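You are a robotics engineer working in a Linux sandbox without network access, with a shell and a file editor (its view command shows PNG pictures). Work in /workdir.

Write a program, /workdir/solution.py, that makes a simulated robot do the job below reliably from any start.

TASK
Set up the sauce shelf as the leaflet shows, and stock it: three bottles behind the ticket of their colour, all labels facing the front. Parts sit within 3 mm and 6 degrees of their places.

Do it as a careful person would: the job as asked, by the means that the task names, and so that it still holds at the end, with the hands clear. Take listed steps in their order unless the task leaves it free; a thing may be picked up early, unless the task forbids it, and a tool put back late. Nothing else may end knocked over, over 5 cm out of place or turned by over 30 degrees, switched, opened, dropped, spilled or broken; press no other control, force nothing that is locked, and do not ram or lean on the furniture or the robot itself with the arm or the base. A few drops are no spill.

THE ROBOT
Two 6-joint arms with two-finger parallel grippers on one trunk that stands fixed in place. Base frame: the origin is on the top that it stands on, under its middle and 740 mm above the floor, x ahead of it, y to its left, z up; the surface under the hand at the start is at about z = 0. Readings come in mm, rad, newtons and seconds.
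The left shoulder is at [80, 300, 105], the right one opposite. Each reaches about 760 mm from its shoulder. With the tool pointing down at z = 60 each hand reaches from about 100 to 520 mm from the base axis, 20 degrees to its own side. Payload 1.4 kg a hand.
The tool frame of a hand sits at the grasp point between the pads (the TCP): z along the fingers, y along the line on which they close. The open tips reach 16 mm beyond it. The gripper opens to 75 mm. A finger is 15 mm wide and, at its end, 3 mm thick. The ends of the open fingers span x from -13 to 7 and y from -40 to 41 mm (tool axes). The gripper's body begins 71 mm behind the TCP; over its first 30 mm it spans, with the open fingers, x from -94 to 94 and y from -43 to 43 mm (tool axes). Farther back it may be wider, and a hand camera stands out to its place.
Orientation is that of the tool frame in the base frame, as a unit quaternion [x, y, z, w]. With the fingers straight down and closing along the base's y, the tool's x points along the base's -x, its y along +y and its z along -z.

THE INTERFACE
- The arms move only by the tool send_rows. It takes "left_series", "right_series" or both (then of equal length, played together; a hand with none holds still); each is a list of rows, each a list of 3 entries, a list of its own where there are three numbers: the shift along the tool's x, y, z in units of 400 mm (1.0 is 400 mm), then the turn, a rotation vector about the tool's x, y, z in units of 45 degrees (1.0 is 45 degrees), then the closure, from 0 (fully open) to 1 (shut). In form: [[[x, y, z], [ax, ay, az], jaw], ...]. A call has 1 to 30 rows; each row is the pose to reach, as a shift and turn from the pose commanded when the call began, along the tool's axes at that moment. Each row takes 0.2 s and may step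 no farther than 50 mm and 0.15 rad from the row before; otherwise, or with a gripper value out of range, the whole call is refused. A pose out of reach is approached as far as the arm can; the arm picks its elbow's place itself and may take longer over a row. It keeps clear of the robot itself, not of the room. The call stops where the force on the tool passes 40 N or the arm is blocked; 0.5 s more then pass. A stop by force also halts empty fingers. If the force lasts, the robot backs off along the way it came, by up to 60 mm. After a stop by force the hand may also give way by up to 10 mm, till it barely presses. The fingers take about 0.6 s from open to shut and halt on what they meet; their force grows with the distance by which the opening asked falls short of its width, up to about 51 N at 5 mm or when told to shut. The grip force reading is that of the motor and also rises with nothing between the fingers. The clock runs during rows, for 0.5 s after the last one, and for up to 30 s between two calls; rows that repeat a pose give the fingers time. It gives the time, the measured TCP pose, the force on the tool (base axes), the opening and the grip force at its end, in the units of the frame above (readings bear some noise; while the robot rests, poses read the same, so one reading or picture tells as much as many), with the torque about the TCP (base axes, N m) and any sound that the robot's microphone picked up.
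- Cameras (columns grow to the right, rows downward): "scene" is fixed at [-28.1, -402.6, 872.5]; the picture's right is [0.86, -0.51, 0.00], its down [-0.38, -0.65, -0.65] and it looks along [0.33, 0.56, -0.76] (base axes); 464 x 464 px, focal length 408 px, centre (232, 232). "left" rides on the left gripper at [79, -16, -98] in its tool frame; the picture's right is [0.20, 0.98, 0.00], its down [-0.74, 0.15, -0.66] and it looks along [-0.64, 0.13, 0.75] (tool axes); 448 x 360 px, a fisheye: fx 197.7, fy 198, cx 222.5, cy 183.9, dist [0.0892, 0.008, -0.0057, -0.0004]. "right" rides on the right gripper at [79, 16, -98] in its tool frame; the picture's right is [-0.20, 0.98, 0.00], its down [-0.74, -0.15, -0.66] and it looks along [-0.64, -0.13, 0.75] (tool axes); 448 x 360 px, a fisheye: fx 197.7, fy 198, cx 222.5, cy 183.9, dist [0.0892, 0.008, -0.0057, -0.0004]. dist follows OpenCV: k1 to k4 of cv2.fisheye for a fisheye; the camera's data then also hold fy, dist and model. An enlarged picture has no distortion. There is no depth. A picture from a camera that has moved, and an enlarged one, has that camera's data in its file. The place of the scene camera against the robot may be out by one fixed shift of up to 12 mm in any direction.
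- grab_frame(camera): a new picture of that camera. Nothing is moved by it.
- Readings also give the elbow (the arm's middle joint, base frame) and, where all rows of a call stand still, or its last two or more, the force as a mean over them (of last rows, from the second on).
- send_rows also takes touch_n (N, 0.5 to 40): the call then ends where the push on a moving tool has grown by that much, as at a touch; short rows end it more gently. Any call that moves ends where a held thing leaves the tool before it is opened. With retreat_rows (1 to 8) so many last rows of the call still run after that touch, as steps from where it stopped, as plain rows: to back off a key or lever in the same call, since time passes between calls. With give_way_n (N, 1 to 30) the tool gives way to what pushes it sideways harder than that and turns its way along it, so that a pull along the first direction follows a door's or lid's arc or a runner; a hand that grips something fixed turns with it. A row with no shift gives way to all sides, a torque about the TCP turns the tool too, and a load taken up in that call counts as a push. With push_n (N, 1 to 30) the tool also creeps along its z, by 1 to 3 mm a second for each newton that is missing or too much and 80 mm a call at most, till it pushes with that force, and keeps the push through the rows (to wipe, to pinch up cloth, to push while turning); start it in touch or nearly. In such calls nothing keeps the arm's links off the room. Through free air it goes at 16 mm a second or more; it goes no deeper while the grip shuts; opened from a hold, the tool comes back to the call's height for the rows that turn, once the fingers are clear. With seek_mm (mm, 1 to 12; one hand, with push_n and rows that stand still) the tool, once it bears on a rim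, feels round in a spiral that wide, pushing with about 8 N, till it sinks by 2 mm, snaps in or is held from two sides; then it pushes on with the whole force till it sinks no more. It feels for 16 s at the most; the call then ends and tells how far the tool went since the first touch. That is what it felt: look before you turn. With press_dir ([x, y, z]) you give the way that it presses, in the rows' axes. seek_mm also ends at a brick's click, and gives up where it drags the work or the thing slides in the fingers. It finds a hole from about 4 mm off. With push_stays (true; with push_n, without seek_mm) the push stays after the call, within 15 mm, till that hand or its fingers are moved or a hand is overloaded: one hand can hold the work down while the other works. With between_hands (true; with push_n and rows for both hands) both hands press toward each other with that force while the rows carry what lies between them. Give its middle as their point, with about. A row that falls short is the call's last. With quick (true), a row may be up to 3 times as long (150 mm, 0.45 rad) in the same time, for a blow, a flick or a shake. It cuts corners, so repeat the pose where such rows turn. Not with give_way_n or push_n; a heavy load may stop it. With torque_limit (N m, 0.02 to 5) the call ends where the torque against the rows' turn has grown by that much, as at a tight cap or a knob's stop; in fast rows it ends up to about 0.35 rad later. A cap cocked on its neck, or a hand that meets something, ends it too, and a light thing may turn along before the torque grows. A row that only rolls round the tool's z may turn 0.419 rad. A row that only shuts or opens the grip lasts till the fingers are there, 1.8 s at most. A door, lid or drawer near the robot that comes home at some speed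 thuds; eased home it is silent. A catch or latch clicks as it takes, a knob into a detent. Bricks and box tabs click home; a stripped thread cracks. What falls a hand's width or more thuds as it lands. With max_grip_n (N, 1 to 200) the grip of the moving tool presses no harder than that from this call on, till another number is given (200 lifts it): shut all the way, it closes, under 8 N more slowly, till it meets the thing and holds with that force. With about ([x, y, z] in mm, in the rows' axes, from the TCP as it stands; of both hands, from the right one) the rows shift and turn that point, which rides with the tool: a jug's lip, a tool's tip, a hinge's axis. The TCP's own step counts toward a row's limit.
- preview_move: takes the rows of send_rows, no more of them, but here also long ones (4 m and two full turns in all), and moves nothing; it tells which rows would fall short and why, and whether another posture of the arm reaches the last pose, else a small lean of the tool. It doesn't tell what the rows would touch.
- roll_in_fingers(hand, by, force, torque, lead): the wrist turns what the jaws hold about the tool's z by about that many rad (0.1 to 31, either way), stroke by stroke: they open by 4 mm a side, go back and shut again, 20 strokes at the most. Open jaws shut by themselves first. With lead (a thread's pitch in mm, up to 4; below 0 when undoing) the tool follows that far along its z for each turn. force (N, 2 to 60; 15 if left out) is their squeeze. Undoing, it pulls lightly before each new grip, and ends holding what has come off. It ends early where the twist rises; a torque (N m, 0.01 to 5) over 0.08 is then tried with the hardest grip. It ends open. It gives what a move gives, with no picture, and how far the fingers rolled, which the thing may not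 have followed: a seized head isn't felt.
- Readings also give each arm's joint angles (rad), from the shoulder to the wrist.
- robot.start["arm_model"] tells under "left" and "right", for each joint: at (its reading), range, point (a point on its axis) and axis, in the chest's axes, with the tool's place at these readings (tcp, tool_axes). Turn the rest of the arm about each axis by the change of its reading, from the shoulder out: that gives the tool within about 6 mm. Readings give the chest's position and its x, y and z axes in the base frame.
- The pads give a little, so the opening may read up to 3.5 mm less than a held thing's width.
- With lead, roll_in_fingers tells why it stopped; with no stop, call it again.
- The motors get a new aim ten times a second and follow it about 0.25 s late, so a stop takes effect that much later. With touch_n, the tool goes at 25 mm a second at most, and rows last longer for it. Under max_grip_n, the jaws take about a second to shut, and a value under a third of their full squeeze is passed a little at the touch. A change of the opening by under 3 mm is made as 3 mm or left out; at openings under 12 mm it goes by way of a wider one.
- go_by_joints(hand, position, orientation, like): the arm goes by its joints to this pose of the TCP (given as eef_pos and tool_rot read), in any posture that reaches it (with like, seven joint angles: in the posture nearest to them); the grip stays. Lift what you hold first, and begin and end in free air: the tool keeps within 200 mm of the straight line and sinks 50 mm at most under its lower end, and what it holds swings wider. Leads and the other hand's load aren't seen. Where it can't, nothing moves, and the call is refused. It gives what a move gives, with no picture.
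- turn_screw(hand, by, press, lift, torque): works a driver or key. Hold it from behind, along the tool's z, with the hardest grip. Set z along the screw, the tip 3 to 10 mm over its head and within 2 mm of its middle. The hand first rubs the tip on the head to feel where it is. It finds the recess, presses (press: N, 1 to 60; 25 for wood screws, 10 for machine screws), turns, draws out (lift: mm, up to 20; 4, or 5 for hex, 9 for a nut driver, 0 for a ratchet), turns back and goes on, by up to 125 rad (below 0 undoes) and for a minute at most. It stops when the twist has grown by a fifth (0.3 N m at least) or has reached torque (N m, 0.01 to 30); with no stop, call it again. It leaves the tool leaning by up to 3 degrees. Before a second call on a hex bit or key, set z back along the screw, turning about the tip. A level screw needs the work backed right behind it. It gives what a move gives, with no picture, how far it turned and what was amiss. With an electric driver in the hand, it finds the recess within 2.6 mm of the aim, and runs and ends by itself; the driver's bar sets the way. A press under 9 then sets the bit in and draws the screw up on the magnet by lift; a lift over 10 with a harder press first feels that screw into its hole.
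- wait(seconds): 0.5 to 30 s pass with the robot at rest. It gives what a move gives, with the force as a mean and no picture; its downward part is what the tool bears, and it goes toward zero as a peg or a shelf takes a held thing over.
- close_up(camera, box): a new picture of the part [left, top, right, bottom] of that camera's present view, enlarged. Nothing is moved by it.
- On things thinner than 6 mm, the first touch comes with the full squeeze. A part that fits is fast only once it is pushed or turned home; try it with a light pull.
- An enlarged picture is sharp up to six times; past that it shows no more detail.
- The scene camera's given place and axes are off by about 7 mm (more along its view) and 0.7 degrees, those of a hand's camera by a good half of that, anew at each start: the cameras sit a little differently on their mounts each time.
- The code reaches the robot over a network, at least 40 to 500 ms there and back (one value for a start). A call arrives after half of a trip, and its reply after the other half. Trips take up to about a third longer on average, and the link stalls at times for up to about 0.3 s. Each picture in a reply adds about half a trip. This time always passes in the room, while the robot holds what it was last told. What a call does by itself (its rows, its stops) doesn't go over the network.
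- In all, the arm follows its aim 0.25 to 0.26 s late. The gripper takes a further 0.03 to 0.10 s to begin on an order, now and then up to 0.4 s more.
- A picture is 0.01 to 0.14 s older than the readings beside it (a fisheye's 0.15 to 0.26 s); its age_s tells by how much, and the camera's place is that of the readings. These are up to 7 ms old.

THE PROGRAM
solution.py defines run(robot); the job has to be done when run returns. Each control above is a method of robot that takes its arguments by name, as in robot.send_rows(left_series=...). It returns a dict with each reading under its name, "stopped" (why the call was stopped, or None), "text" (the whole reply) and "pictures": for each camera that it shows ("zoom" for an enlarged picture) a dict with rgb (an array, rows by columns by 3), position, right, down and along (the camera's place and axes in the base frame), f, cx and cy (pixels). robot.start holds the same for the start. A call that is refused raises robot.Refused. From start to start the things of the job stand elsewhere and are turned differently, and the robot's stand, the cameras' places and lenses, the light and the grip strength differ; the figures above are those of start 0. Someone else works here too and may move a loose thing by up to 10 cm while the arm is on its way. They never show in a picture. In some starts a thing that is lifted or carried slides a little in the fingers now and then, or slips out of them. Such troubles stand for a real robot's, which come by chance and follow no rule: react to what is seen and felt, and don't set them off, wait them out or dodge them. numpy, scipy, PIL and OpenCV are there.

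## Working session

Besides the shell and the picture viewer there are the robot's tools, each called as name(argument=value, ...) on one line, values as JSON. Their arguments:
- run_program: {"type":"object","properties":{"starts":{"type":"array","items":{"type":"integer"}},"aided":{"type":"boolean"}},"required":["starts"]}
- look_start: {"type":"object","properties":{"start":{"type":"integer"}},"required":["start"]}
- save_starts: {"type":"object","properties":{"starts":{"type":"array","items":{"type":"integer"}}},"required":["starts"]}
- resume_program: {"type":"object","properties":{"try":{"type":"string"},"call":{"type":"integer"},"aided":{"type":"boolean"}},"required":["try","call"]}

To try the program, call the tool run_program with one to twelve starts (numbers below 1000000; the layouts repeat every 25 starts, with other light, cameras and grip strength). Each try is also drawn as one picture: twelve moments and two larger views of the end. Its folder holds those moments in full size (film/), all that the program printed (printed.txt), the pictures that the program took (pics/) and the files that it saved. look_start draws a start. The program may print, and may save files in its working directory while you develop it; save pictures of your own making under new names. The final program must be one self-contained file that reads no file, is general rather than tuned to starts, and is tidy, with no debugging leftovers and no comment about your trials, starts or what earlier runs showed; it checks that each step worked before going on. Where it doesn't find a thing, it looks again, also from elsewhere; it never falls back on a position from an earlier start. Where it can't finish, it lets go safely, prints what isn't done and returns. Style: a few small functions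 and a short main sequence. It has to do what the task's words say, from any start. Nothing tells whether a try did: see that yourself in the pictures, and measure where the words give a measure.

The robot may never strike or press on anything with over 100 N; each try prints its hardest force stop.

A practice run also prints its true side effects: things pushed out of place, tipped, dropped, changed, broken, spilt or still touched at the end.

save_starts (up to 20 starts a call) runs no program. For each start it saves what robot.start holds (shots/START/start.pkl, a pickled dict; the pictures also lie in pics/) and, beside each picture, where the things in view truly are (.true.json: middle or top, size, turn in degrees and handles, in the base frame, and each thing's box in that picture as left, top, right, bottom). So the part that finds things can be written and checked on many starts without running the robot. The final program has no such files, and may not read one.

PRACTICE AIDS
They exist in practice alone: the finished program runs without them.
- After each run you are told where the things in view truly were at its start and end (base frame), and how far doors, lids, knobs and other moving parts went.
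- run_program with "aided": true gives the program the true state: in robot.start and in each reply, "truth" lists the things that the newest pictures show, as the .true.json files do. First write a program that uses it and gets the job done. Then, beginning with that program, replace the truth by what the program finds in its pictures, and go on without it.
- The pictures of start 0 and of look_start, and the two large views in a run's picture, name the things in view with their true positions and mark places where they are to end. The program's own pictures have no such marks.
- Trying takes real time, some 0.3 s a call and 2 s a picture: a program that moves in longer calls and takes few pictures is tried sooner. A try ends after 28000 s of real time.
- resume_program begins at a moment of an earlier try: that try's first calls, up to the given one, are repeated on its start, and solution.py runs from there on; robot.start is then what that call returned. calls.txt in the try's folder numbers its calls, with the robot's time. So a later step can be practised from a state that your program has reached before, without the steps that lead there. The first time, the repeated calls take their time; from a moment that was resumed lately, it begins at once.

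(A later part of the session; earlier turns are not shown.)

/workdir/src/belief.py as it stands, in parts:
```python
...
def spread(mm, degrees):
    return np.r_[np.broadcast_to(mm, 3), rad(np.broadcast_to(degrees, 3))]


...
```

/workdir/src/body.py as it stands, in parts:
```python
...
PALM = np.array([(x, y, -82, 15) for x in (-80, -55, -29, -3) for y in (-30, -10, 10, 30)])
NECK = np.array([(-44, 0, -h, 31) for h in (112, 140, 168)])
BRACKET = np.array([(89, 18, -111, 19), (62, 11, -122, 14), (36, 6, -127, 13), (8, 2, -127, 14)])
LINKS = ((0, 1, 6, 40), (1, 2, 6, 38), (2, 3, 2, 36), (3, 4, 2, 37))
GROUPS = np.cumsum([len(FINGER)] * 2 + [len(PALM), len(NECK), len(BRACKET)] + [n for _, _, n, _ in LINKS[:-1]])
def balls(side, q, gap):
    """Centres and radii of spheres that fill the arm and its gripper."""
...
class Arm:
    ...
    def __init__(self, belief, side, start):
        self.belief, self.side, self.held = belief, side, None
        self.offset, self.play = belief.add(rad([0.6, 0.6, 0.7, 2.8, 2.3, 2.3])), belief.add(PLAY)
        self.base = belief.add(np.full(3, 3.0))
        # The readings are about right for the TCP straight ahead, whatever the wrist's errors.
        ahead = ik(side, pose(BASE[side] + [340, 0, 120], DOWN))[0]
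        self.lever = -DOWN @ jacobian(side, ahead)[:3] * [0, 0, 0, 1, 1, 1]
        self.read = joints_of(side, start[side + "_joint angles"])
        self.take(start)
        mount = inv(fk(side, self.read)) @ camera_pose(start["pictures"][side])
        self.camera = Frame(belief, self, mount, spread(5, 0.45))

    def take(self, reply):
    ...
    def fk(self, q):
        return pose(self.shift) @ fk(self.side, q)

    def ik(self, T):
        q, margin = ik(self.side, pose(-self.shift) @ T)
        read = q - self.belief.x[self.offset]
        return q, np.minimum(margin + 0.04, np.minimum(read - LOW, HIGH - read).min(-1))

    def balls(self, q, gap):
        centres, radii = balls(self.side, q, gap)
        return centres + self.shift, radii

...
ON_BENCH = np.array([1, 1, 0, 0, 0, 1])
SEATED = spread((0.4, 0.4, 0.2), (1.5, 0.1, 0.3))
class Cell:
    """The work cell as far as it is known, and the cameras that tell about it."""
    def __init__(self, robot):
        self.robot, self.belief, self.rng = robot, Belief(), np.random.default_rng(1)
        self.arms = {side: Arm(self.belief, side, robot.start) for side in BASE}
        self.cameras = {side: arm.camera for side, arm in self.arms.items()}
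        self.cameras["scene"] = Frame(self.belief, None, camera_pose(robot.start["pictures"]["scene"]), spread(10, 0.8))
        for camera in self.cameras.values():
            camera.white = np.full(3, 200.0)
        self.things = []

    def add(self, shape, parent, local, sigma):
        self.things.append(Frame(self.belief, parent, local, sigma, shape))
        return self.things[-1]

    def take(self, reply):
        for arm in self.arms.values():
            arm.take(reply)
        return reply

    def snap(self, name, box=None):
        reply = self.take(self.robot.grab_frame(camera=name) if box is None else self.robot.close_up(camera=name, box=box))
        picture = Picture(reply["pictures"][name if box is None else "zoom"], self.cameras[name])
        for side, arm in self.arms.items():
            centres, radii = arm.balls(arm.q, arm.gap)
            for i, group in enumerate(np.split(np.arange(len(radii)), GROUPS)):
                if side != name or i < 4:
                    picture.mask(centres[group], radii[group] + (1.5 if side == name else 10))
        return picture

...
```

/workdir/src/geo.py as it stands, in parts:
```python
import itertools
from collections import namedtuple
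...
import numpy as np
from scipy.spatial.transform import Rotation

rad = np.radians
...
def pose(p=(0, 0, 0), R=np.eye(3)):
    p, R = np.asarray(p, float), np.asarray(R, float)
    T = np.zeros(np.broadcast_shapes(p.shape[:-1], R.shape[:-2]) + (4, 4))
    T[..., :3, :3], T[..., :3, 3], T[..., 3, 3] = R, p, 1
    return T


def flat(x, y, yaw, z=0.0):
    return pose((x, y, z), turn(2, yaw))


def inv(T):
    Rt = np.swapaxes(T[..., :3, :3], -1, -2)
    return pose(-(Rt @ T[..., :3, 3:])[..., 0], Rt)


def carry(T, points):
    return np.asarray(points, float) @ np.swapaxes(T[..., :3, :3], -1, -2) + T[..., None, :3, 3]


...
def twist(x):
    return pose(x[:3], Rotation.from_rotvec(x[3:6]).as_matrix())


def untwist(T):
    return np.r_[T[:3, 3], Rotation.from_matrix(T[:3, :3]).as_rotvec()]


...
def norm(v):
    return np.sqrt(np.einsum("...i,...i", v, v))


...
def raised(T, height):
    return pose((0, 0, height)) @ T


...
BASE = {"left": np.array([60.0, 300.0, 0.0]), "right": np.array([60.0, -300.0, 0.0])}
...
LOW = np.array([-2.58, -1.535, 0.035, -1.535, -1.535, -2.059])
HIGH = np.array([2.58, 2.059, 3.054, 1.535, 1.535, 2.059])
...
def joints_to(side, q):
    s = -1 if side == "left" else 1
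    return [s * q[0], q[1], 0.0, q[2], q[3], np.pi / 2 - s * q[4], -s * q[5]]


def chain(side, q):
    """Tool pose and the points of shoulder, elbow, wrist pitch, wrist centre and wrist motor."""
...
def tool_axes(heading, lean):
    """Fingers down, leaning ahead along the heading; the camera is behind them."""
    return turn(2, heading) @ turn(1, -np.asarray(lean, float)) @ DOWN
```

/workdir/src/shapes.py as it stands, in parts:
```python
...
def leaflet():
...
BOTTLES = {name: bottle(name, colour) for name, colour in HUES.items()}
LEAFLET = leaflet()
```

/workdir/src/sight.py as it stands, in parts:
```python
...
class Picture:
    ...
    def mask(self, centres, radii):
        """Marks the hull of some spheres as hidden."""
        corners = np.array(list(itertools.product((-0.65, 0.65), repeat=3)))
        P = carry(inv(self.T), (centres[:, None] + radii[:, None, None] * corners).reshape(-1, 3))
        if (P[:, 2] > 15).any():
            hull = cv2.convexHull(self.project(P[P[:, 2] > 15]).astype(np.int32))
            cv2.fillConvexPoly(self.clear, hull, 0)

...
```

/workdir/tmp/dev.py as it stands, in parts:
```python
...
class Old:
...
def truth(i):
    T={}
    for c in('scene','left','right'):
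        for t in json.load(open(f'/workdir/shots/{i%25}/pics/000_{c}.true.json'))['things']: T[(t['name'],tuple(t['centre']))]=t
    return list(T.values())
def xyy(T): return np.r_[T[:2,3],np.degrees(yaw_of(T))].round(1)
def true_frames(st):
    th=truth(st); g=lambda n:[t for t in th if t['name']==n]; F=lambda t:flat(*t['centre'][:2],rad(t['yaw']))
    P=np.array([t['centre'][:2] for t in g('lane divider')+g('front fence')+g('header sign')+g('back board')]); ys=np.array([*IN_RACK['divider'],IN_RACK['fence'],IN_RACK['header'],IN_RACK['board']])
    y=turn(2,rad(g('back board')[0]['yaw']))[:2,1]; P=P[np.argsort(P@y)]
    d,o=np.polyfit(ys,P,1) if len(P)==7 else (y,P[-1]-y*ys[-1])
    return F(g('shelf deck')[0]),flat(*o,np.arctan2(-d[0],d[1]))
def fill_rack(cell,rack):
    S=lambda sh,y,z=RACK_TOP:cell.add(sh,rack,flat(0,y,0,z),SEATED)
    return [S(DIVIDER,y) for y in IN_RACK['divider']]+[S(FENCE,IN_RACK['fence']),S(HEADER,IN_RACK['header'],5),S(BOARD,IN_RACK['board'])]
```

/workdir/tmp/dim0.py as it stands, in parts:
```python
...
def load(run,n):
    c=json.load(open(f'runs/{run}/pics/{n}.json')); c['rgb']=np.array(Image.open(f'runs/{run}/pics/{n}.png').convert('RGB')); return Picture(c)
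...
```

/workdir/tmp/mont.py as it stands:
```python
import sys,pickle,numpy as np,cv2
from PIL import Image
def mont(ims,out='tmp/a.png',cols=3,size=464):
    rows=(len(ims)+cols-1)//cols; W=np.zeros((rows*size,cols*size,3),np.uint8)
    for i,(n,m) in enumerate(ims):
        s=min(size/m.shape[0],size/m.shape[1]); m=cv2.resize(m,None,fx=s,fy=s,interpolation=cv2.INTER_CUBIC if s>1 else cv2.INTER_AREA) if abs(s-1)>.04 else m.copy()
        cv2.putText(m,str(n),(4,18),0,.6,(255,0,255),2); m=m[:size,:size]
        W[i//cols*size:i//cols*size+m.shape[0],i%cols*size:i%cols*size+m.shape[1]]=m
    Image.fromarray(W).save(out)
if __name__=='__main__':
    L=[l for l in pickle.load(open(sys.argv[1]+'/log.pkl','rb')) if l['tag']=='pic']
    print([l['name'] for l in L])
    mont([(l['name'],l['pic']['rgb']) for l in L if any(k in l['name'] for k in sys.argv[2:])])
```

```bash
cd /workdir
cat > src/room.py <<'E'
from body import *

# The room that each sphere of an arm needs around it.
NEED = np.repeat([2, 2, 8, 10, 8, 14, 14, 12, 12], np.diff([0, *GROUPS, GROUPS[-1] + LINKS[-1][2]]))
FAR = 40.0
SWING = np.array([400.0, 400.0, 350.0, 220.0, 180.0, 120.0])
Load = namedtuple("Load", "shape in_hand")


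def distances(points, T, boxes):
    """How far points lie from the nearest of the boxes at pose T."""
    out = abs(carry(inv(T), points)[:, None] - boxes[:, :3]) - boxes[:, 3:6]
    side = norm(np.maximum(out[..., :2] + boxes[:, 6:], 0)) - boxes[:, 6]
    return np.hypot(np.maximum(side, 0), np.maximum(out[..., 2], 0)).min(1)


def from_segment(points, a, b):
    along = (b - a)[..., None, :]
    points = points - a[..., None, :]
    share = np.clip((points * along).sum(-1) / (along * along).sum(-1), 0, 1)
    return norm(points - share[..., None] * along)


def outline(shape):
    points = shape.edges[:, :3]
    return points[np.unique(np.round(points / 16), axis=0, return_index=True)[1]]


def room_around(obstacles, centres, radii):
    """The least distance from the obstacles (pose, boxes) for each set of spheres, up to FAR."""
    room = np.minimum(centres[..., 2] - radii, FAR)
    low = np.nonzero(centres[..., 2] - radii < 300)
    for T, boxes in obstacles:
        corners = boxes[:, :3] + boxes[:, 3:6] * np.array(list(itertools.product((-1, 1), repeat=3)))[:, None]
        corners = carry(T, corners.reshape(-1, 3))
        these = low if corners[:, 2].max() < 260 else tuple(np.indices(room.shape).reshape(2, -1))
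        points, reach = centres[these], radii[these[1]]
        near = (np.maximum(corners.min(0) - points, points - corners.max(0)).max(1) < reach + FAR).nonzero()[0]
        if len(near):
            these = these[0][near], these[1][near]
            room[these] = np.minimum(room[these], distances(points[near], T, boxes) - reach[near])
    return room.min(1)


def clearance(cell, arm, Q, gap, load=None, skip=(), extra=()):
    """The room to spare at each of the joint positions Q."""
    centres, radii = arm.balls(Q, gap)
    radii, hand = radii + NEED, np.arange(len(NEED)) < GROUPS[4]
    if load:
        points = carry(arm.fk(Q) @ load.in_hand, outline(load.shape))
        centres = np.concatenate([centres, points], 1)
        radii, hand = np.r_[radii, np.full(points.shape[1], 2.0)], np.r_[hand, np.ones(points.shape[1], bool)]
    obstacles = [(t.T, t.shape.boxes) for t in cell.things if t not in skip and t is not arm.held]
    room = room_around(obstacles + list(extra) + list(cell.bounds.values()), centres, radii)
    own = chain(arm.side, Q)[1]
    links = [(own[:, 0] * [1, 1, 0], own[:, 0], 45, hand), (own[:, 0], own[:, 1], 35, hand)]
    for other in cell.arms.values():
        if other is not arm:
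            T, P = chain(other.side, other.q)
            P = [BASE[other.side], *P[:4], T[:3, 3]]
            links += [(a, b, 95, slice(None)) for a, b in zip(P, P[1:])]
    for a, b, radius, these in links:
        room = np.minimum(room, (from_segment(centres[:, these], a, b) - radii[these]).min(1) - radius)
    return room


def way_length(a, b):
    return norm((a - b) * SWING)


def route(cell, arm, start, end, gap, load=None, skip=()):
    """Joint positions that lead from start to end with room to spare, or None."""
    ends = np.array([start, end])
    at_ends = np.minimum(clearance(cell, arm, ends, gap, load, skip) - 1.5, 4.0)

    def free(Q):
        wanted = np.minimum((at_ends + 0.2 * way_length(Q[:, None], ends)).min(1), 20.0)
        fits = clearance(cell, arm, Q, gap, load, skip) >= wanted
        if load:
            upright = (arm.fk(np.vstack([ends, Q])) @ load.in_hand)[:, 2, 2]
            fits &= upright[2:] > min(0.8, upright[:2].min() - 0.1)
        return fits

    def joined(a, b):
        return free(np.linspace(a, b, int(way_length(a, b) / 12) + 2)).all()

    if joined(start, end):
        return [end]
    for count in (250, 900):
        along = np.clip(cell.rng.uniform(-0.4, 1.4, (count, 1)), 0, 1)
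        noise = cell.rng.normal([0, -0.7, -0.1, 0.2, 0, 0], 0.8, (count, 6)) * cell.rng.uniform(0.05, 0.5, (count, 1))
        nodes = np.clip(start + along * (end - start) + noise, LOW + 0.06 + arm.error, HIGH - 0.06 + arm.error)
        nodes = nodes[arm.ik(arm.fk(nodes))[1] > 0.03]
        nodes = np.vstack([ends, nodes[free(nodes)][:count // 4]])
        cost, known = way_length(nodes[:, None], nodes) + 40, set()
        for _ in range(count // 2):
            before = dijkstra(cost, indices=0, return_predecessors=True)[1]
            if before[1] < 0:
                break
            path = [1]
            while path[0]:
                path.insert(0, before[path[0]])
            for i, j in zip(path, path[1:]):
                if (i, j) not in known and not joined(nodes[i], nodes[j]):
                    cost[i, j] = cost[j, i] = 0
                    break
                known.add((i, j))
            else:
                return list(nodes[path[1:]])
    return None
E
python - <<'E'
import re
s=open('/workdir/src/geo.py').read()
s=s.replace("from scipy.spatial.transform","from scipy.sparse.csgraph import dijkstra\nfrom scipy.spatial.transform")
open('/workdir/src/geo.py','w').write(s)
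E
cat > tmp/r1.py <<'E'
from dev import *
for lean in (0,10,20,30,40,50,60,80):
    out=[]
    for r in (150,200,250,300,350,400,450,500,550,600,650):
        z=np.arange(0,450,5.); T=pose(np.c_[np.full(len(z),60+r),np.full(len(z),300),z],tool_axes(0,rad(lean))); m=ik('left',T)[1]
        out.append(f"{z[m>.03].min():.0f}-{z[m>.03].max():.0f}" if (m>.03).any() else '-')
    print(lean,out)
for lean in (-60,-40,-20,0,20,40,60,80):
    out=[]
    for r in (150,200,250,300,350,400,450,500,550,600,650):
        z=np.arange(0,450,5.); T=pose(np.c_[np.full(len(z),60+r),np.full(len(z),300),z],tool_axes(-np.pi/2,rad(lean))); m=ik('left',T)[1]
        out.append(f"{z[m>.03].min():.0f}-{z[m>.03].max():.0f}" if (m>.03).any() else '-')
    print('side',lean,out)
E
python tmp/r1.py
```

```text
0 ['0-160', '0-170', '0-170', '0-160', '0-140', '0-105', '0-45', '-', '-', '-', '-']
10 ['0-185', '0-205', '0-210', '0-205', '0-190', '0-165', '0-125', '0-20', '-', '-', '-']
20 ['0-220', '0-240', '0-250', '0-250', '0-240', '0-225', '0-190', '0-115', '0-0', '-', '-']
30 ['0-255', '0-280', '0-295', '0-300', '0-295', '0-275', '0-240', '0-190', '0-110', '-', '-']
40 ['0-300', '0-325', '0-340', '0-345', '0-345', '0-325', '0-295', '0-250', '0-190', '0-105', '-']
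50 ['20-350', '10-375', '0-390', '0-395', '0-390', '0-370', '0-340', '0-305', '0-260', '0-195', '0-95']
60 ['110-405', '40-430', '30-440', '0-445', '0-430', '0-415', '0-390', '0-360', '0-320', '0-265', '0-190']
80 ['-', '175-445', '115-445', '100-445', '25-445', '10-445', '0-445', '0-445', '0-425', '0-385', '0-330']
side -60 ['0-95', '0-100', '0-100', '0-90', '0-75', '0-35', '-', '-', '-', '-', '-']
side -40 ['0-115', '0-130', '0-140', '0-140', '0-130', '0-105', '0-65', '-', '-', '-', '-']
side -20 ['0-135', '0-155', '0-160', '0-160', '0-150', '0-130', '0-90', '0-0', '-', '-', '-']
side 0 ['0-145', '0-160', '0-170', '0-170', '0-155', '0-135', '0-95', '0-25', '-', '-', '-']
side 20 ['0-130', '0-150', '0-160', '0-160', '0-150', '0-125', '0-90', '0-20', '-', '-', '-']
side 40 ['-', '0-110', '0-125', '0-130', '0-120', '0-100', '0-65', '-', '-', '-', '-']
side 60 ['-', '-', '-', '-', '-', '-', '-', '-', '-', '-', '-']
side 80 ['-', '-', '-', '-', '-', '-', '-', '-', '-', '-', '-']
```

```bash
cd /workdir && cat > tmp/world.py <<'E'
from dev import *
from room import *
class Fake:
    def __init__(s,st): s.start=pickle.load(open(f'/workdir/shots/{st%25}/start.pkl','rb'))
PARK={'left':np.array([1.0,-.2,1.45,1.42,0,0]),'right':np.array([-1.0,-.2,1.45,1.42,0,0])}
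def world(st,Cell=Cell):
    cell=Cell(Fake(st)); D,K=true_frames(st); th=truth(st); Z=ON_BENCH*spread(2,1)
    cell.deck=cell.add(DECK,None,D,Z); cell.rack=cell.add(RACK,None,K,Z); fill_rack(cell,cell.rack)
    tk=[t for t in th if t['name']=='price ticket']; c=np.mean([t['centre'][:2] for t in tk],0)
    if st==7: c=np.array(tk[1]['centre'][:2],float)
    H=cell.holder=cell.add(HOLDER,None,flat(*c,rad(tk[0]['yaw'])),Z)
    for x,n in zip(IN_HOLDER,('yellow','black','green')): cell.add(TICKETS[n],H,flat(x,0,0,HOLDER_TOP),SEATED)
    B=[t for t in th if 'bottle' in t['name']]
    for t in B: cell.add(BOTTLES['green' if 'mild' in t['name'] else 'yellow'],None,flat(*t['centre'][:2],rad(t['yaw'])),Z)
    m=[t for t in B if abs(t['yaw']+30)<16 and 'medium' in t['name']][0]['centre']
    for d,y in (((-82,82),-80),((82,0),-120),((0,-88),-50)):
        p=np.array(m[:2])+d
        for k in range(30):
            if min(distances(np.array([[*p,20]]),t.T,t.shape.boxes)[0] for t in cell.things)>40: break
            p=np.array(m[:2])+d+cell.rng.normal(0,4*k+1,2)
        cell.add(BOTTLES['black'],None,flat(*p,rad(y)),Z)
    lx=max(D[0,3]+165,500)
    cell.add(LEAFLET,None,flat(lx,D[1,3],-np.pi/2),Z)
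    ymin=min(t.T[1,3] for t in cell.things if 'bottle' in t.shape.name)
    cell.bounds={'mast':(np.eye(4),np.array([box((-65,-50,0),(50,50,700),50)])),'kit':(np.eye(4),np.array([box((200,-900,0),(900,ymin-60,105))])),
      'wall':(np.eye(4),np.array([box((lx+160,-900,0),(1200,1200,900)),box((-500,at(K,(0,109,0))[1]+160,0),(1200,1500,900))]))}
    for s,a in cell.arms.items(): a.read=PARK[s].copy()
    return cell
E
cat > tmp/f1.py <<'E'
from world import *
def plate_grasps(shape):
    half,height=shape.boxes[0,3],2*shape.boxes[0,5]; out=[]
    for x in np.linspace(-half+10,half-10,7):
        for d in (10,25,40,55,62,75,90):
            if d>height-4: continue
            for h in (0,np.pi):
                for l in range(-60,100,10): out.append((x,height-d,h,l))
    P=np.array(out); G=pose(np.c_[P[:,0],0*P[:,0],P[:,1]],tool_axes(P[:,2],rad(P[:,3])))
    hand=np.vstack([PALM,NECK,BRACKET,BRACKET*[1,-1,1,1]])
    ok=np.array([(distances(carry(g,hand[:,:3]),np.eye(4),shape.boxes)-hand[:,3]).min()>3 for g in G])
    return G[ok],P[ok]
def fit(cell,arm,thing,T,G,up,gap):
    Q,m=arm.ik(np.array([T@G,raised(T,up)@G])); m=m.min(0); ok=m>-.1
    c=np.full(len(G),-9.)
    if ok.any(): c[ok]=clearance(cell,arm,Q[:,ok].reshape(-1,6),gap,skip=[thing]).reshape(2,-1).min(0)
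    return np.where(c>0,m,-1)
GB,PB=plate_grasps(BOARD); GH,PH=plate_grasps(HEADER); print(len(GB),len(GH))
for st in range(25):
    cell=world(st); D=cell.deck
    g=lambda n:[t for t in cell.things if t.shape.name==n]
    for t,x in zip(g('divider'),DIVIDER_X): t.put(D,flat(x,DIVIDER_Y,np.pi/2,36),SEATED)
    L,R=cell.arms.values(); s=f'{st:2} {xyy(D.T)} '
    b=g('board')[0]; pick=fit(cell,L,b,b.T,GB,30,16)
    for arm in (L,R):
        m=np.array([fit(cell,arm,b,D.T@flat(0,BOARD_Y,y,36),GB,29,12) for y in (0,np.pi)]).max(0)
        if arm is L: m=np.minimum(m,pick)
        k=m.argmax(); s+=f' B{arm.side[0]} {m[k]:5.2f} {PB[k].round().astype(int)}'
    b.put(D,flat(0,BOARD_Y,0,36),SEATED); h=g('header')[0]; pick=fit(cell,L,h,h.T,GH,32,22)
    for arm in (L,R):
        m=fit(cell,arm,h,D.T@flat(0,BOARD_Y,0,159),GH,30,20); m0=m.max()
        if arm is L: m=np.minimum(m,pick)
        k=m.argmax(); s+=f' H{arm.side[0]} {m[k]:5.2f} ({m0:.2f}) {PH[k].round().astype(int)}'
    print(s)
E
python tmp/f1.py; python - <<'E'
import pickle
s=pickle.load(open('/workdir/shots/0/start.pkl','rb')); print([ (j['range'],j['at']) for j in s['arm_model']['left']['joints']] if 'joints' in s['arm_model']['left'] else s['arm_model']['left'])
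E
```

```text
646 410
{'at': [0.00855, 0.43755, 0.0, 1.32558, 1.38632, 1.56137, 0.01204], 'range': [[-2.58309, 3.01942], [-1.53589, 2.05949], [0.0, 0.0], [0.03491, 3.05433], [-1.53589, 1.53589], [0.03491, 3.10669], [-2.05949, 2.05949]], 'point': [[60.0, 300.0, -40.9], [80.0, 299.8, 0.0], [80.0, 299.8, 0.0], [191.8, 298.8, 239.2], [443.8, 296.7, 251.3], [482.7, 296.4, 177.0], [442.9, 296.4, 142.0]], 'axis': [[0.0, 0.0, -1.0], [0.0086, 1.0, 0.0], [0.0, 0.0, 0.0], [0.0086, 1.0, 0.0], [0.0086, 1.0, 0.0], [0.9999, -0.0086, -0.0078], [0.0079, 0.0094, 0.9999]], 'slides': [False, False, False, False, False, False, False], 'tcp': [397.9, 295.0, 11.3], 'tool_axes': [[-1.0, -0.0034, 0.0079], [-0.0035, 1.0, -0.0093], [-0.0079, -0.0094, -0.9999]]}Traceback (most recent call last):
  File "/workdir/tmp/f1.py", line 20, in <module>
    cell=world(st); D=cell.deck
  File "/workdir/tmp/world.py", line 15, in world
    m=[t for t in B if abs(t['yaw']+30)<16 and 'medium' in t['name']][0]['centre']
      ~~~~~~~~~~~~~~~~~~~~~~~~~~~~~~~~~~~~~~~~~~~~~~~~~~~~~~~~~~~~~~~^^^
IndexError: list index out of range
```

```bash
cd /workdir && python - <<'E'
s=open('tmp/world.py').read()
s=s.replace("m=[t for t in B if abs(t['yaw']+30)<16 and 'medium' in t['name']][0]['centre']","m=sorted([t['centre'] for t in B if 'medium' in t['name']])[1]")
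open('tmp/world.py','w').write(s)
E
time python tmp/f1.py
```

```text
646 410
 0 [288. 204. -94.]  Bl  0.16 [ 87 138   0  40] Br  0.69 [-58 108   0  80] Hl -1.00 (0.05) [-92  40   0 -30] Hr  0.71 (0.71) [61 40  3 90]
 1 [286. 188. -80.]  Bl  0.33 [ 29 138   0  50] Br  0.29 [  0 138   0  70] Hl -1.00 (0.21) [-92  40   0 -30] Hr  0.38 (0.38) [92 40  3 70]
 2 [375. 187. -88.]  Bl  0.08 [-58  73   3 -50] Br  0.07 [-87 138   0  60] Hl -1.00 (-0.08) [-92  40   0 -30] Hr  0.28 (0.28) [92 25  3 70]
 3 [ 377.  269. -175.]  Bl  0.69 [  0 123   0  60] Br  0.43 [-58  58   0  70] Hl -1.00 (0.82) [-92  40   0 -30] Hr  0.32 (0.32) [61 40  3 80]
 4 [355. 199. -80.]  Bl  0.23 [  0 123   0  60] Br -0.09 [-87 138   3 -50] Hl -1.00 (0.12) [-92  40   0 -30] Hr  0.01 (0.01) [92 40  3 70]
 5 [383. 190.  75.]  Bl  0.20 [87 93  0 20] Br  0.84 [-58  93   0  80] Hl -1.00 (0.04) [-92  40   0 -30] Hr  0.83 (0.83) [-92  25   0  80]
 6 [ 309.  206. -173.]  Bl  0.67 [  0 123   0  60] Br  0.52 [-58  86   0  60] Hl -1.00 (0.67) [-92  40   0 -30] Hr  0.45 (0.45) [31 40  3 70]
 7 [358. 380. -90.]  Bl  0.02 [-87  73   3 -20] Br  0.02 [-87  93   0  80] Hl -1.00 (-0.08) [-92  40   0 -30] Hr  0.08 (0.08) [92 40  3 90]
 8 [ 359.  197. -100.]  Bl -0.02 [87 93  0 20] Br  0.39 [-87 138   0  60] Hl -1.00 (-1.00) [-92  40   0 -30] Hr  0.49 (0.49) [92 40  3 70]
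 9 [295.  98. -93.]  Bl  0.48 [  0 123   0  60] Br  0.69 [-87  73   0  60] Hl -1.00 (0.37) [-92  40   0 -30] Hr  0.61 (0.61) [61 40  3 70]
10 [ 332.  192. -102.]  Bl  0.05 [87 93  0 20] Br  0.61 [-87 138   0  70] Hl -1.00 (-1.00) [-92  40   0 -30] Hr  0.73 (0.73) [92 10  3 80]
11 [256.  90. -89.]  Bl  0.57 [  0 138   0  60] Br  0.64 [  0 138   0  70] Hl -1.00 (0.57) [-92  40   0 -30] Hr  0.63 (0.63) [31 40  3 70]
12 [358. 175. -86.]  Bl  0.18 [  0 123   0  60] Br  0.46 [-87 138   0  80] Hl -1.00 (0.06) [-92  40   0 -30] Hr  0.44 (0.44) [92 40  3 80]
13 [343. 199. -82.]  Bl  0.20 [ 87 138   0  40] Br  0.42 [-87 138   0  80] Hl -1.00 (0.08) [-92  40   0 -30] Hr  0.44 (0.44) [61 40  3 90]
14 [374. 282.  -3.]  Bl  0.63 [-87 138   0  60] Br -1.00 [-87 138   0 -30] Hl -1.00 (0.81) [-92  40   0 -30] Hr -1.00 (-1.00) [-92  40   0 -30]
15 [346. 179.  93.]  Bl  0.29 [ 29 138   0  50] Br  0.83 [87 93  3 70] Hl -1.00 (0.26) [-92  40   0 -30] Hr  0.81 (0.81) [-61  25   0  80]
16 [247. 144. -95.]  Bl  0.34 [ 87 138   0  40] Br  0.80 [-87 108   0  70] Hl -1.00 (0.15) [-92  40   0 -30] Hr  0.77 (0.77) [92 10  3 70]
17 [324. 193.  20.]  Bl  0.64 [  0 138   0  60] Br -1.00 [-87 138   0 -30] Hl -1.00 (0.71) [-92  40   0 -30] Hr -1.00 (-1.00) [-92  40   0 -30]
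18 [377. 194. -84.]  Bl  0.05 [ 87 138   3 -30] Br -1.00 [-87 138   0 -30] Hl -1.00 (-0.01) [-92  40   0 -30] Hr  0.07 (0.07) [92 40  3 70]
19 [389. 190. -90.]  Bl -0.01 [-58  73   3 -50] Br  0.04 [-87 138   0  60] Hl -1.00 (-1.00) [-92  40   0 -30] Hr  0.40 (0.40) [92 40  3 80]
20 [302. 196. -83.]  Bl  0.23 [ 29 138   0  50] Br  0.27 [-87 138   0  60] Hl -1.00 (0.13) [-92  40   0 -30] Hr  0.37 (0.37) [92 40  3 70]
21 [322. 178. -93.]  Bl  0.15 [ 87 138   0  40] Br  0.42 [-87 138   0  60] Hl -1.00 (0.03) [-92  40   0 -30] Hr  0.51 (0.51) [92 40  3 70]
22 [279. 294.  97.]  Bl -1.00 [-87 138   0 -30] Br  0.76 [-87 123   0  80] Hl -1.00 (0.05) [-92  40   0 -30] Hr  0.79 (0.79) [-92  40   0  90]
23 [343. 202. -11.]  Bl  0.41 [  0 123   0  60] Br -1.00 [-87 138   0 -30] Hl -1.00 (0.78) [-92  40   0 -30] Hr -1.00 (-1.00) [-92  40   0 -30]
24 [316. 196. -81.]  Bl  0.26 [ 29 138   0  50] Br  0.21 [-87 123   0  60] Hl -1.00 (0.14) [-92  40   0 -30] Hr  0.32 (0.32) [92 25  3 70]
real	0m18.559s
user	0m21.519s
sys	0m0.555s
```

```bash
cd /workdir && cat > tmp/v2.py <<'E'
from dev import *
R=Old('009_start0',0); print([(i,l['name'],l['pic']['rgb'].shape,round(l['pic']['f'])) for i,l in enumerate(R.P)])
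mont([(i,l['pic']['rgb']) for i,l in enumerate(R.P)][:12],cols=4,size=448)
E
python tmp/v2.py; cat tmp/p9.py
```

```text
[(0, 'g_over', (360, 448, 3), 198), (1, 'g_at', (360, 448, 3), 198), (2, 'g_held', (360, 448, 3), 198), (3, 'g_up', (360, 448, 3), 198), (4, 'g_upz', (448, 448, 3), 429), (5, 'k_over', (360, 448, 3), 198), (6, 'k_at', (360, 448, 3), 198), (7, 'k_held', (360, 448, 3), 198), (8, 'k_up', (360, 448, 3), 198), (9, 'k_upz', (448, 448, 3), 429), (10, '', (360, 448, 3), 198), (11, 'side00', (448, 448, 3), 550), (12, '', (360, 448, 3), 198), (13, 'side01', (448, 448, 3), 568), (14, '', (360, 448, 3), 198), (15, 'side10', (448, 448, 3), 521), (16, '', (360, 448, 3), 198), (17, 'side11', (448, 448, 3), 507), (18, '', (360, 448, 3), 198), (19, 'side20', (448, 448, 3), 458), (20, '', (360, 448, 3), 198), (21, 'side21', (448, 448, 3), 502)]
from dev import *
import shapes
data=[]
A=rad(np.arange(-180,180,2.)); Z=np.arange(120,0,-1.)
acc={c:[] for c in('green','yellow')}; side={c:[] for c in acc}
for st in (3,7,9,11,12,15,20,22):
    R=Old(f'011_start{st}',st); cell=Cell(R); D,K=true_frames(st)
    deck=cell.add(DECK,None,D,ON_BENCH*spread(.5,.3))
    for i,l in enumerate(R.P):
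        if l['name']=='cal': cell.locate(R.snap(cell,i),deck)
    B=[cell.add(BOTTLES['green' if 'mild' in t['name'] else 'yellow'],None,flat(*t['centre'][:2],rad(t['yaw'])),ON_BENCH*spread(1,0)) for t in truth(st) if 'bottle' in t['name']]
    for i,l in enumerate(R.P):
        if l['cam']=='scene': continue
        p=R.snap(cell,i); cell.locate(p,deck,count=60)
        for b in B:
            eye=(inv(b.T)@p.T)[:3,3]
            if norm(eye-[0,0,60])>400: continue
            m=cell.match(p,b)
            if m.count<40: continue
            cell.locate(p,b); C=inv(p.T)@b.T; eye=inv(C)[:3,3]
            data.append(m.share); c=b.shape.name.split()[0]
            r=np.interp(Z,[0,75,98,120],[25,25,21.5,21.3])
            P=np.stack([r[:,None]*np.sin(A),-r[:,None]*np.cos(A),Z[:,None]+0*A],-1); n=P*[1,1,0]/r[:,None,None]; v=eye-P; v/=norm(v)[...,None]
            uv=p.project(carry(C,P)); ok=((n*v).sum(-1)>.3)&p.shows(uv)
            for o in B:
                if o is not b: ok&=~behind(P.reshape(-1,3),eye,inv(b.T)@o.T,o.shape.boxes,2).reshape(ok.shape)
            acc[c].append(np.where(ok[...,None],sample(p.balanced(),uv),np.nan).astype(np.float32))
print(np.percentile(data,[5,25,50,75]),len(data))
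import warnings; warnings.simplefilter('ignore')
ims=[np.nan_to_num(np.nanmedian(acc[c],0)) for c in acc]
W=np.vstack(ims); W=cv2.resize(np.uint8(np.clip(W*300,0,255)),None,fx=8,fy=4,interpolation=cv2.INTER_CUBIC)
for a in range(0,1440,120): W[::6,a]=255
for k in (0,1):
    for z in range(0,120,10): W[k*480+z*4,::8]=255
Image.fromarray(W).save('tmp/a.png'); pickle.dump(ims,open('tmp/label.pkl','wb'))
```

View /workdir/tmp/a.png

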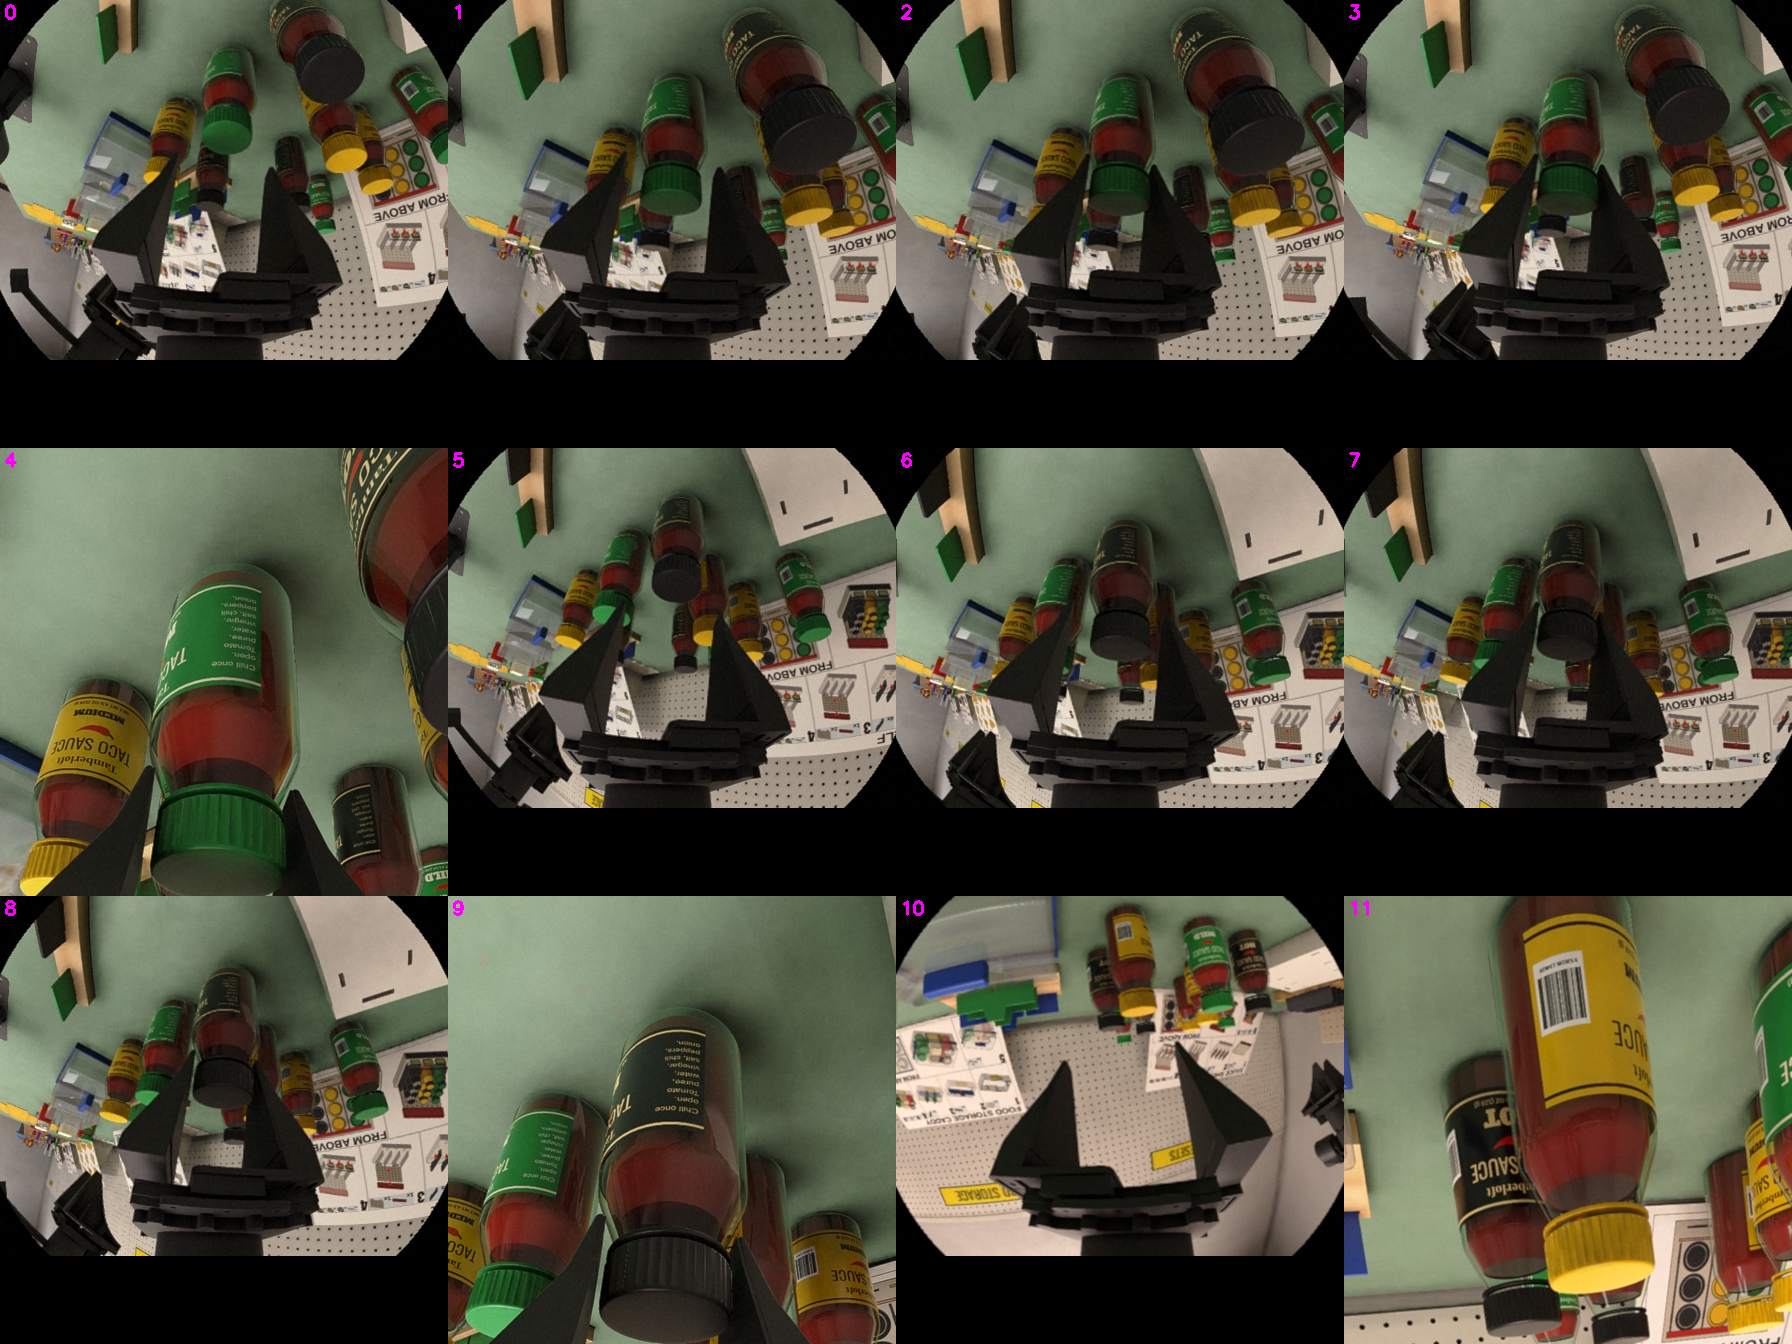

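```bash
cd /workdir && cat > src/motion.py <<'E'
from room import *

STIFFNESS = np.array([80.0, 80.0, 80.0, 10.0, 10.0, 10.0]) * 1000
PARKED = {"left": np.array([1.0, -0.3, 1.47, 1.42, 0, 0]), "right": np.array([-1.0, -0.3, 1.47, 1.42, 0, 0])}


class Setback(Exception):
    """A step did not work out."""


def load_of(arm):
    return Load(arm.held.shape, arm.held.on_parent) if arm.held else None


def commands_for(arm, Q):
    """The commands that bring the soft joints to Q, with what the hand carries."""
    commands = Q - arm.error
    if arm.held:
        middle = arm.held.on_parent @ [*arm.held.shape.boxes[0, :3], 1]
        heights = (fk(arm.side, Q[..., None, :] + 1e-4 * np.eye(7, 6, -1)) @ middle)[..., 2]
        commands = commands + WEIGHTS.get(arm.held.shape.name, 0.0) * (heights[..., 1:] - heights[..., :1]) * 1e4 / STIFFNESS
    return commands


def jump(cell, arm, command):
    T = fk(arm.side, command)
    cell.take(cell.robot.go_by_joints(hand=arm.side, position=T[:3, 3].tolist(), like=joints_to(arm.side, command.tolist()),
                                      orientation=Rotation.from_matrix(T[:3, :3]).as_quat().tolist()))
    arm.command = command


def play(cell, arm, commands):
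    """Sends commanded joint angles as rows."""
    commands = np.clip(commands, LOW + 0.002, HIGH - 0.002)
    for chunk in np.split(commands, range(22, len(commands), 22)):
        steps = [untwist(T) for T in inv(fk(arm.side, arm.command)) @ fk(arm.side, chunk)]
        rows = [[(x[:3] / 400).tolist(), (x[3:] / rad(45)).tolist(), 1 - arm.opening / 75] for x in steps]
        reply = cell.take(cell.robot.send_rows(**{arm.side + "_series": rows}))
        arm.command = chunk[-1]
        if reply["stopped"] or "out of reach" in reply["text"]:
            arm.command = np.clip(arm.read, LOW + 0.002, HIGH - 0.002)
            with contextlib.suppress(cell.robot.Refused):
                jump(cell, arm, arm.command)
            raise Setback(f"the {arm.side} arm stopped short ({reply['stopped'] or 'out of reach'})")


def grip(cell, arm, opening, rows=1):
    arm.opening = float(opening)
    play(cell, arm, [arm.command] * rows)


def follow(cell, arm, path, mm=36.0):
    """Moves through joint positions, so many mm a row, with a soft start and end."""
    path = [arm.q, *path]
    dense = np.vstack([np.linspace(a, b, 2 + int(way_length(a, b) / 5)) for a, b in zip(path, path[1:])])
    T = fk(arm.side, dense)
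    turned = Rotation.from_matrix((inv(T[:-1]) @ T[1:])[:, :3, :3]).magnitude()
    done = np.r_[0, np.cumsum(np.maximum(norm(np.diff(T[:, :3, 3], axis=0)) / mm, turned / 0.115))]
    count = int(done[-1] + 3)
    pace = np.cumsum(np.minimum(np.minimum(np.arange(count), np.arange(count)[::-1]) * 0.35 + 0.3, 1))
    share = pace / pace[-1]
    Q = np.array([np.interp(share * done[-1], done, column) for column in dense.T]).T
    strain = arm.command - commands_for(arm, arm.q)
    play(cell, arm, commands_for(arm, Q) + strain * (1 - share[:, None]))


def straight(start, end):
    x = untwist(inv(start) @ end)
    return [start @ twist(x * share) for share in np.linspace(0, 1, 2 + int(norm(x[:3]) / 10))[1:]]


def glide(cell, arm, *poses, mm=14.0):
    """Moves the tool along straight lines."""
    poses = [arm.T, *poses]
    Q, margin = arm.ik(np.array([T for a, b in zip(poses, poses[1:]) for T in straight(a, b)]))
    if margin.min() < -0.03:
        raise Setback(f"a pose is out of the {arm.side} arm's reach")
    follow(cell, arm, Q, mm)


def settle(cell, arm, T, points=((0, 0, 0), (50, 0, 0)), within=1.0, tries=3):
    """Leans on the joints' friction until these points of the tool are where they are at pose T."""
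    goal = arm.ik(T)[0]
    for _ in range(tries):
        if (norm(carry(T, points) - carry(arm.T, points)) < within).all():
            return
        free = commands_for(arm, goal)
        play(cell, arm, [free + np.clip(arm.command + goal - arm.q - free, -0.035, 0.035)])


def travel(cell, arm, q, skip=()):
    path = route(cell, arm, arm.q, q, arm.gap if arm.held else arm.opening, load_of(arm), skip)
    if path is None:
        raise Setback(f"no free way for the {arm.side} arm")
    follow(cell, arm, path)


def park(cell, arm):
    if abs(arm.read - PARKED[arm.side]).max() > 0.06:
        travel(cell, arm, PARKED[arm.side] + arm.error)


def other_arm(cell, arm):
    return next(other for other in cell.arms.values() if other is not arm)


def rise(cell, arm):
    """Takes the arm from where it starts up and back, before anything is known of the bench."""
    pan, start = arm.read[0], fk(arm.side, arm.read)[:3, 3]
    jump(cell, arm, ik(arm.side, pose(start + [0, 0, 45], tool_axes(pan, 0.15)))[0])
    glide(cell, arm, pose(start + [0, 0, 145], tool_axes(pan, 0.65)), mm=30)
    follow(cell, arm, [np.r_[pan, PARKED[arm.side][1:]]])


def viewpoints(cell, arm, point, distance, liking):
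    """Free joint positions from which the hand's camera sees a point, the best first."""
    pan = np.arctan2(*(point - BASE[arm.side])[1::-1])
    Q = cell.rng.uniform([pan - 0.9, -1.0, 0.6, 0.2, -0.9, -1.9], [pan + 0.9, 1.2, 2.7, 1.45, 0.9, 1.9], (30000, 6))
    Q = Q[((Q - arm.error > LOW + 0.06) & (Q - arm.error < HIGH - 0.06)).all(1)]
    T = arm.fk(Q)
    eyes = (T @ arm.camera.on_parent)[:, :3, 3]
    rays, far = point - eyes, norm(point - eyes)
    facing = (T[:, :3, :3] @ [-0.2, 0, 0.98] * rays).sum(1) / far
    score = 6 * facing - abs(far - distance) / 120 + liking(Q, rays / far[:, None])
    Q = Q[np.argsort(-score + 9 * (facing < 0.85))[:400]]
    return Q[clearance(cell, arm, Q, 75, load_of(arm)) > 12]


def look_from(cell, arm, point, distance=260, liking=lambda Q, rays: -rays[:, 2]):
    """Takes the hand to where its camera sees the point well."""
    park(cell, other_arm(cell, arm))
    for q in viewpoints(cell, arm, np.asarray(point, float), distance, liking)[:4]:
        path = route(cell, arm, arm.q, q, arm.gap, load_of(arm))
        if path is not None:
            follow(cell, arm, path)
            return True
    return False
E
python - <<'E'
s=open('/workdir/src/geo.py').read()
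s=s.replace("import itertools","import contextlib\nimport itertools")
open('/workdir/src/geo.py','w').write(s)
s=open('/workdir/src/shapes.py').read()
s=s.replace("LEAFLET = leaflet()","""LEAFLET = leaflet()
WEIGHTS = {"divider": 0.3, "fence": 0.3, "board": 1.2, "header": 0.8, **{b.name: 2.5 for b in BOTTLES.values()}}""")
open('/workdir/src/shapes.py','w').write(s)
s=open('/workdir/src/body.py').read()
s=s.replace("""        self.take(start)
""","""        self.command, self.opening = self.read, 75.0
        self.take(start)
""")
s=s.replace("        self.things = []\n","        self.things, self.bounds = [], {}\n")
s=s.replace("""        for side, arm in self.arms.items():
            centres, radii = arm.balls(arm.q, arm.gap)
""","""        picture.read = self.arms[name].read if name in self.arms else None
        for side, arm in self.arms.items():
            picture.mask(BASE[side] + np.array([[0, 0, 20], [0, 0, 110]]), np.array([60.0, 60.0]))
            centres, radii = arm.balls(arm.q, arm.gap)
""")
open('/workdir/src/body.py','w').write(s)
E
grep -n "age_s" -r old/*.py | head; python - <<'E'
import pickle
L=pickle.load(open('/workdir/runs/011_start3/log.pkl','rb'))
for l in L[:40]:
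    if l['tag']=='pic': print({k:v for k,v in l['pic'].items() if k!='rgb'}); break
E
cat runs/011_start3/calls.txt | head -40
```

```text
{'position': array([  62.9,  208.3, 1137.1]), 'right': array([ 0.147 , -0.9891,  0.    ]), 'down': array([-0.9757, -0.145 , -0.164 ]), 'along': array([ 0.1622,  0.0241, -0.9865]), 'f': 362.3, 'cx': 232.0, 'cy': 232.0, 'age_s': 0.051}
1 1.0 s go_by_joints
2 2.8 s send_rows
3 4.5 s send_rows
4 7.6 s send_rows
5 8.7 s go_by_joints
6 10.7 s send_rows
7 12.3 s send_rows
8 15.4 s send_rows
9 15.7 s grab_frame
10 16.9 s send_rows
11 18.0 s send_rows
12 18.3 s grab_frame
13 21.0 s send_rows
14 22.0 s send_rows
15 22.3 s grab_frame
16 24.9 s send_rows
17 25.9 s send_rows
18 26.3 s grab_frame
19 28.8 s send_rows
20 29.9 s send_rows
21 30.3 s grab_frame
22 33.5 s send_rows
23 34.5 s send_rows
24 34.9 s grab_frame
25 38.6 s send_rows
26 39.7 s send_rows
27 40.0 s grab_frame
28 42.4 s send_rows
29 43.5 s send_rows
30 43.8 s grab_frame
31 50.9 s send_rows
32 52.2 s send_rows
33 53.2 s send_rows
34 53.6 s grab_frame
35 55.9 s send_rows
36 56.9 s send_rows
37 57.2 s grab_frame
38 61.0 s send_rows
39 62.0 s send_rows
40 62.3 s grab_frame
```

```bash
cd /workdir && df -h . | tail -1; du -sh runs; ls runs/011_start3/pics | head -12; ls runs/011_start3/pics | wc -l; ls runs/009_start0/pics | tail; cat runs/009_start0/pics/$(ls runs/009_start0/pics | grep json | tail -1); cat > tmp/v3.py <<'E'
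from dev import *
ims=[]
for st in (3,7,9,11):
    R=Old(f'011_start{st}',st); ims+=[(st,l['pic']['rgb']) for l in R.P if l['name']=='survey'][2:4]+[(st,l['pic']['rgb']) for l in R.P if l['name']=='survey'][6:8]
mont(ims,cols=4,size=448)
E
python tmp/v3.py
```

```text
/dev/vda        252G  2.0G   80G   3% /
532M	runs
000_left.json
000_left.png
000_right.json
000_right.png
000_scene.json
000_scene.png
011_scene.json
011_scene.png
014_left.json
014_left.png
018_left.json
018_left.png
50
060_zoom.json
060_zoom.png
063_right.json
063_right.png
064_zoom.json
064_zoom.png
066_right.json
066_right.png
067_zoom.json
067_zoom.png
{"position": [212.2, -135.6, 185.0], "right": [-0.1306, 0.7817, 0.6098], "down": [0.0836, -0.6043, 0.7924], "along": [0.9879, 0.1545, 0.0135], "f": 501.8, "cx": 125.8, "cy": 771.7, "age_s": 0.196}
```

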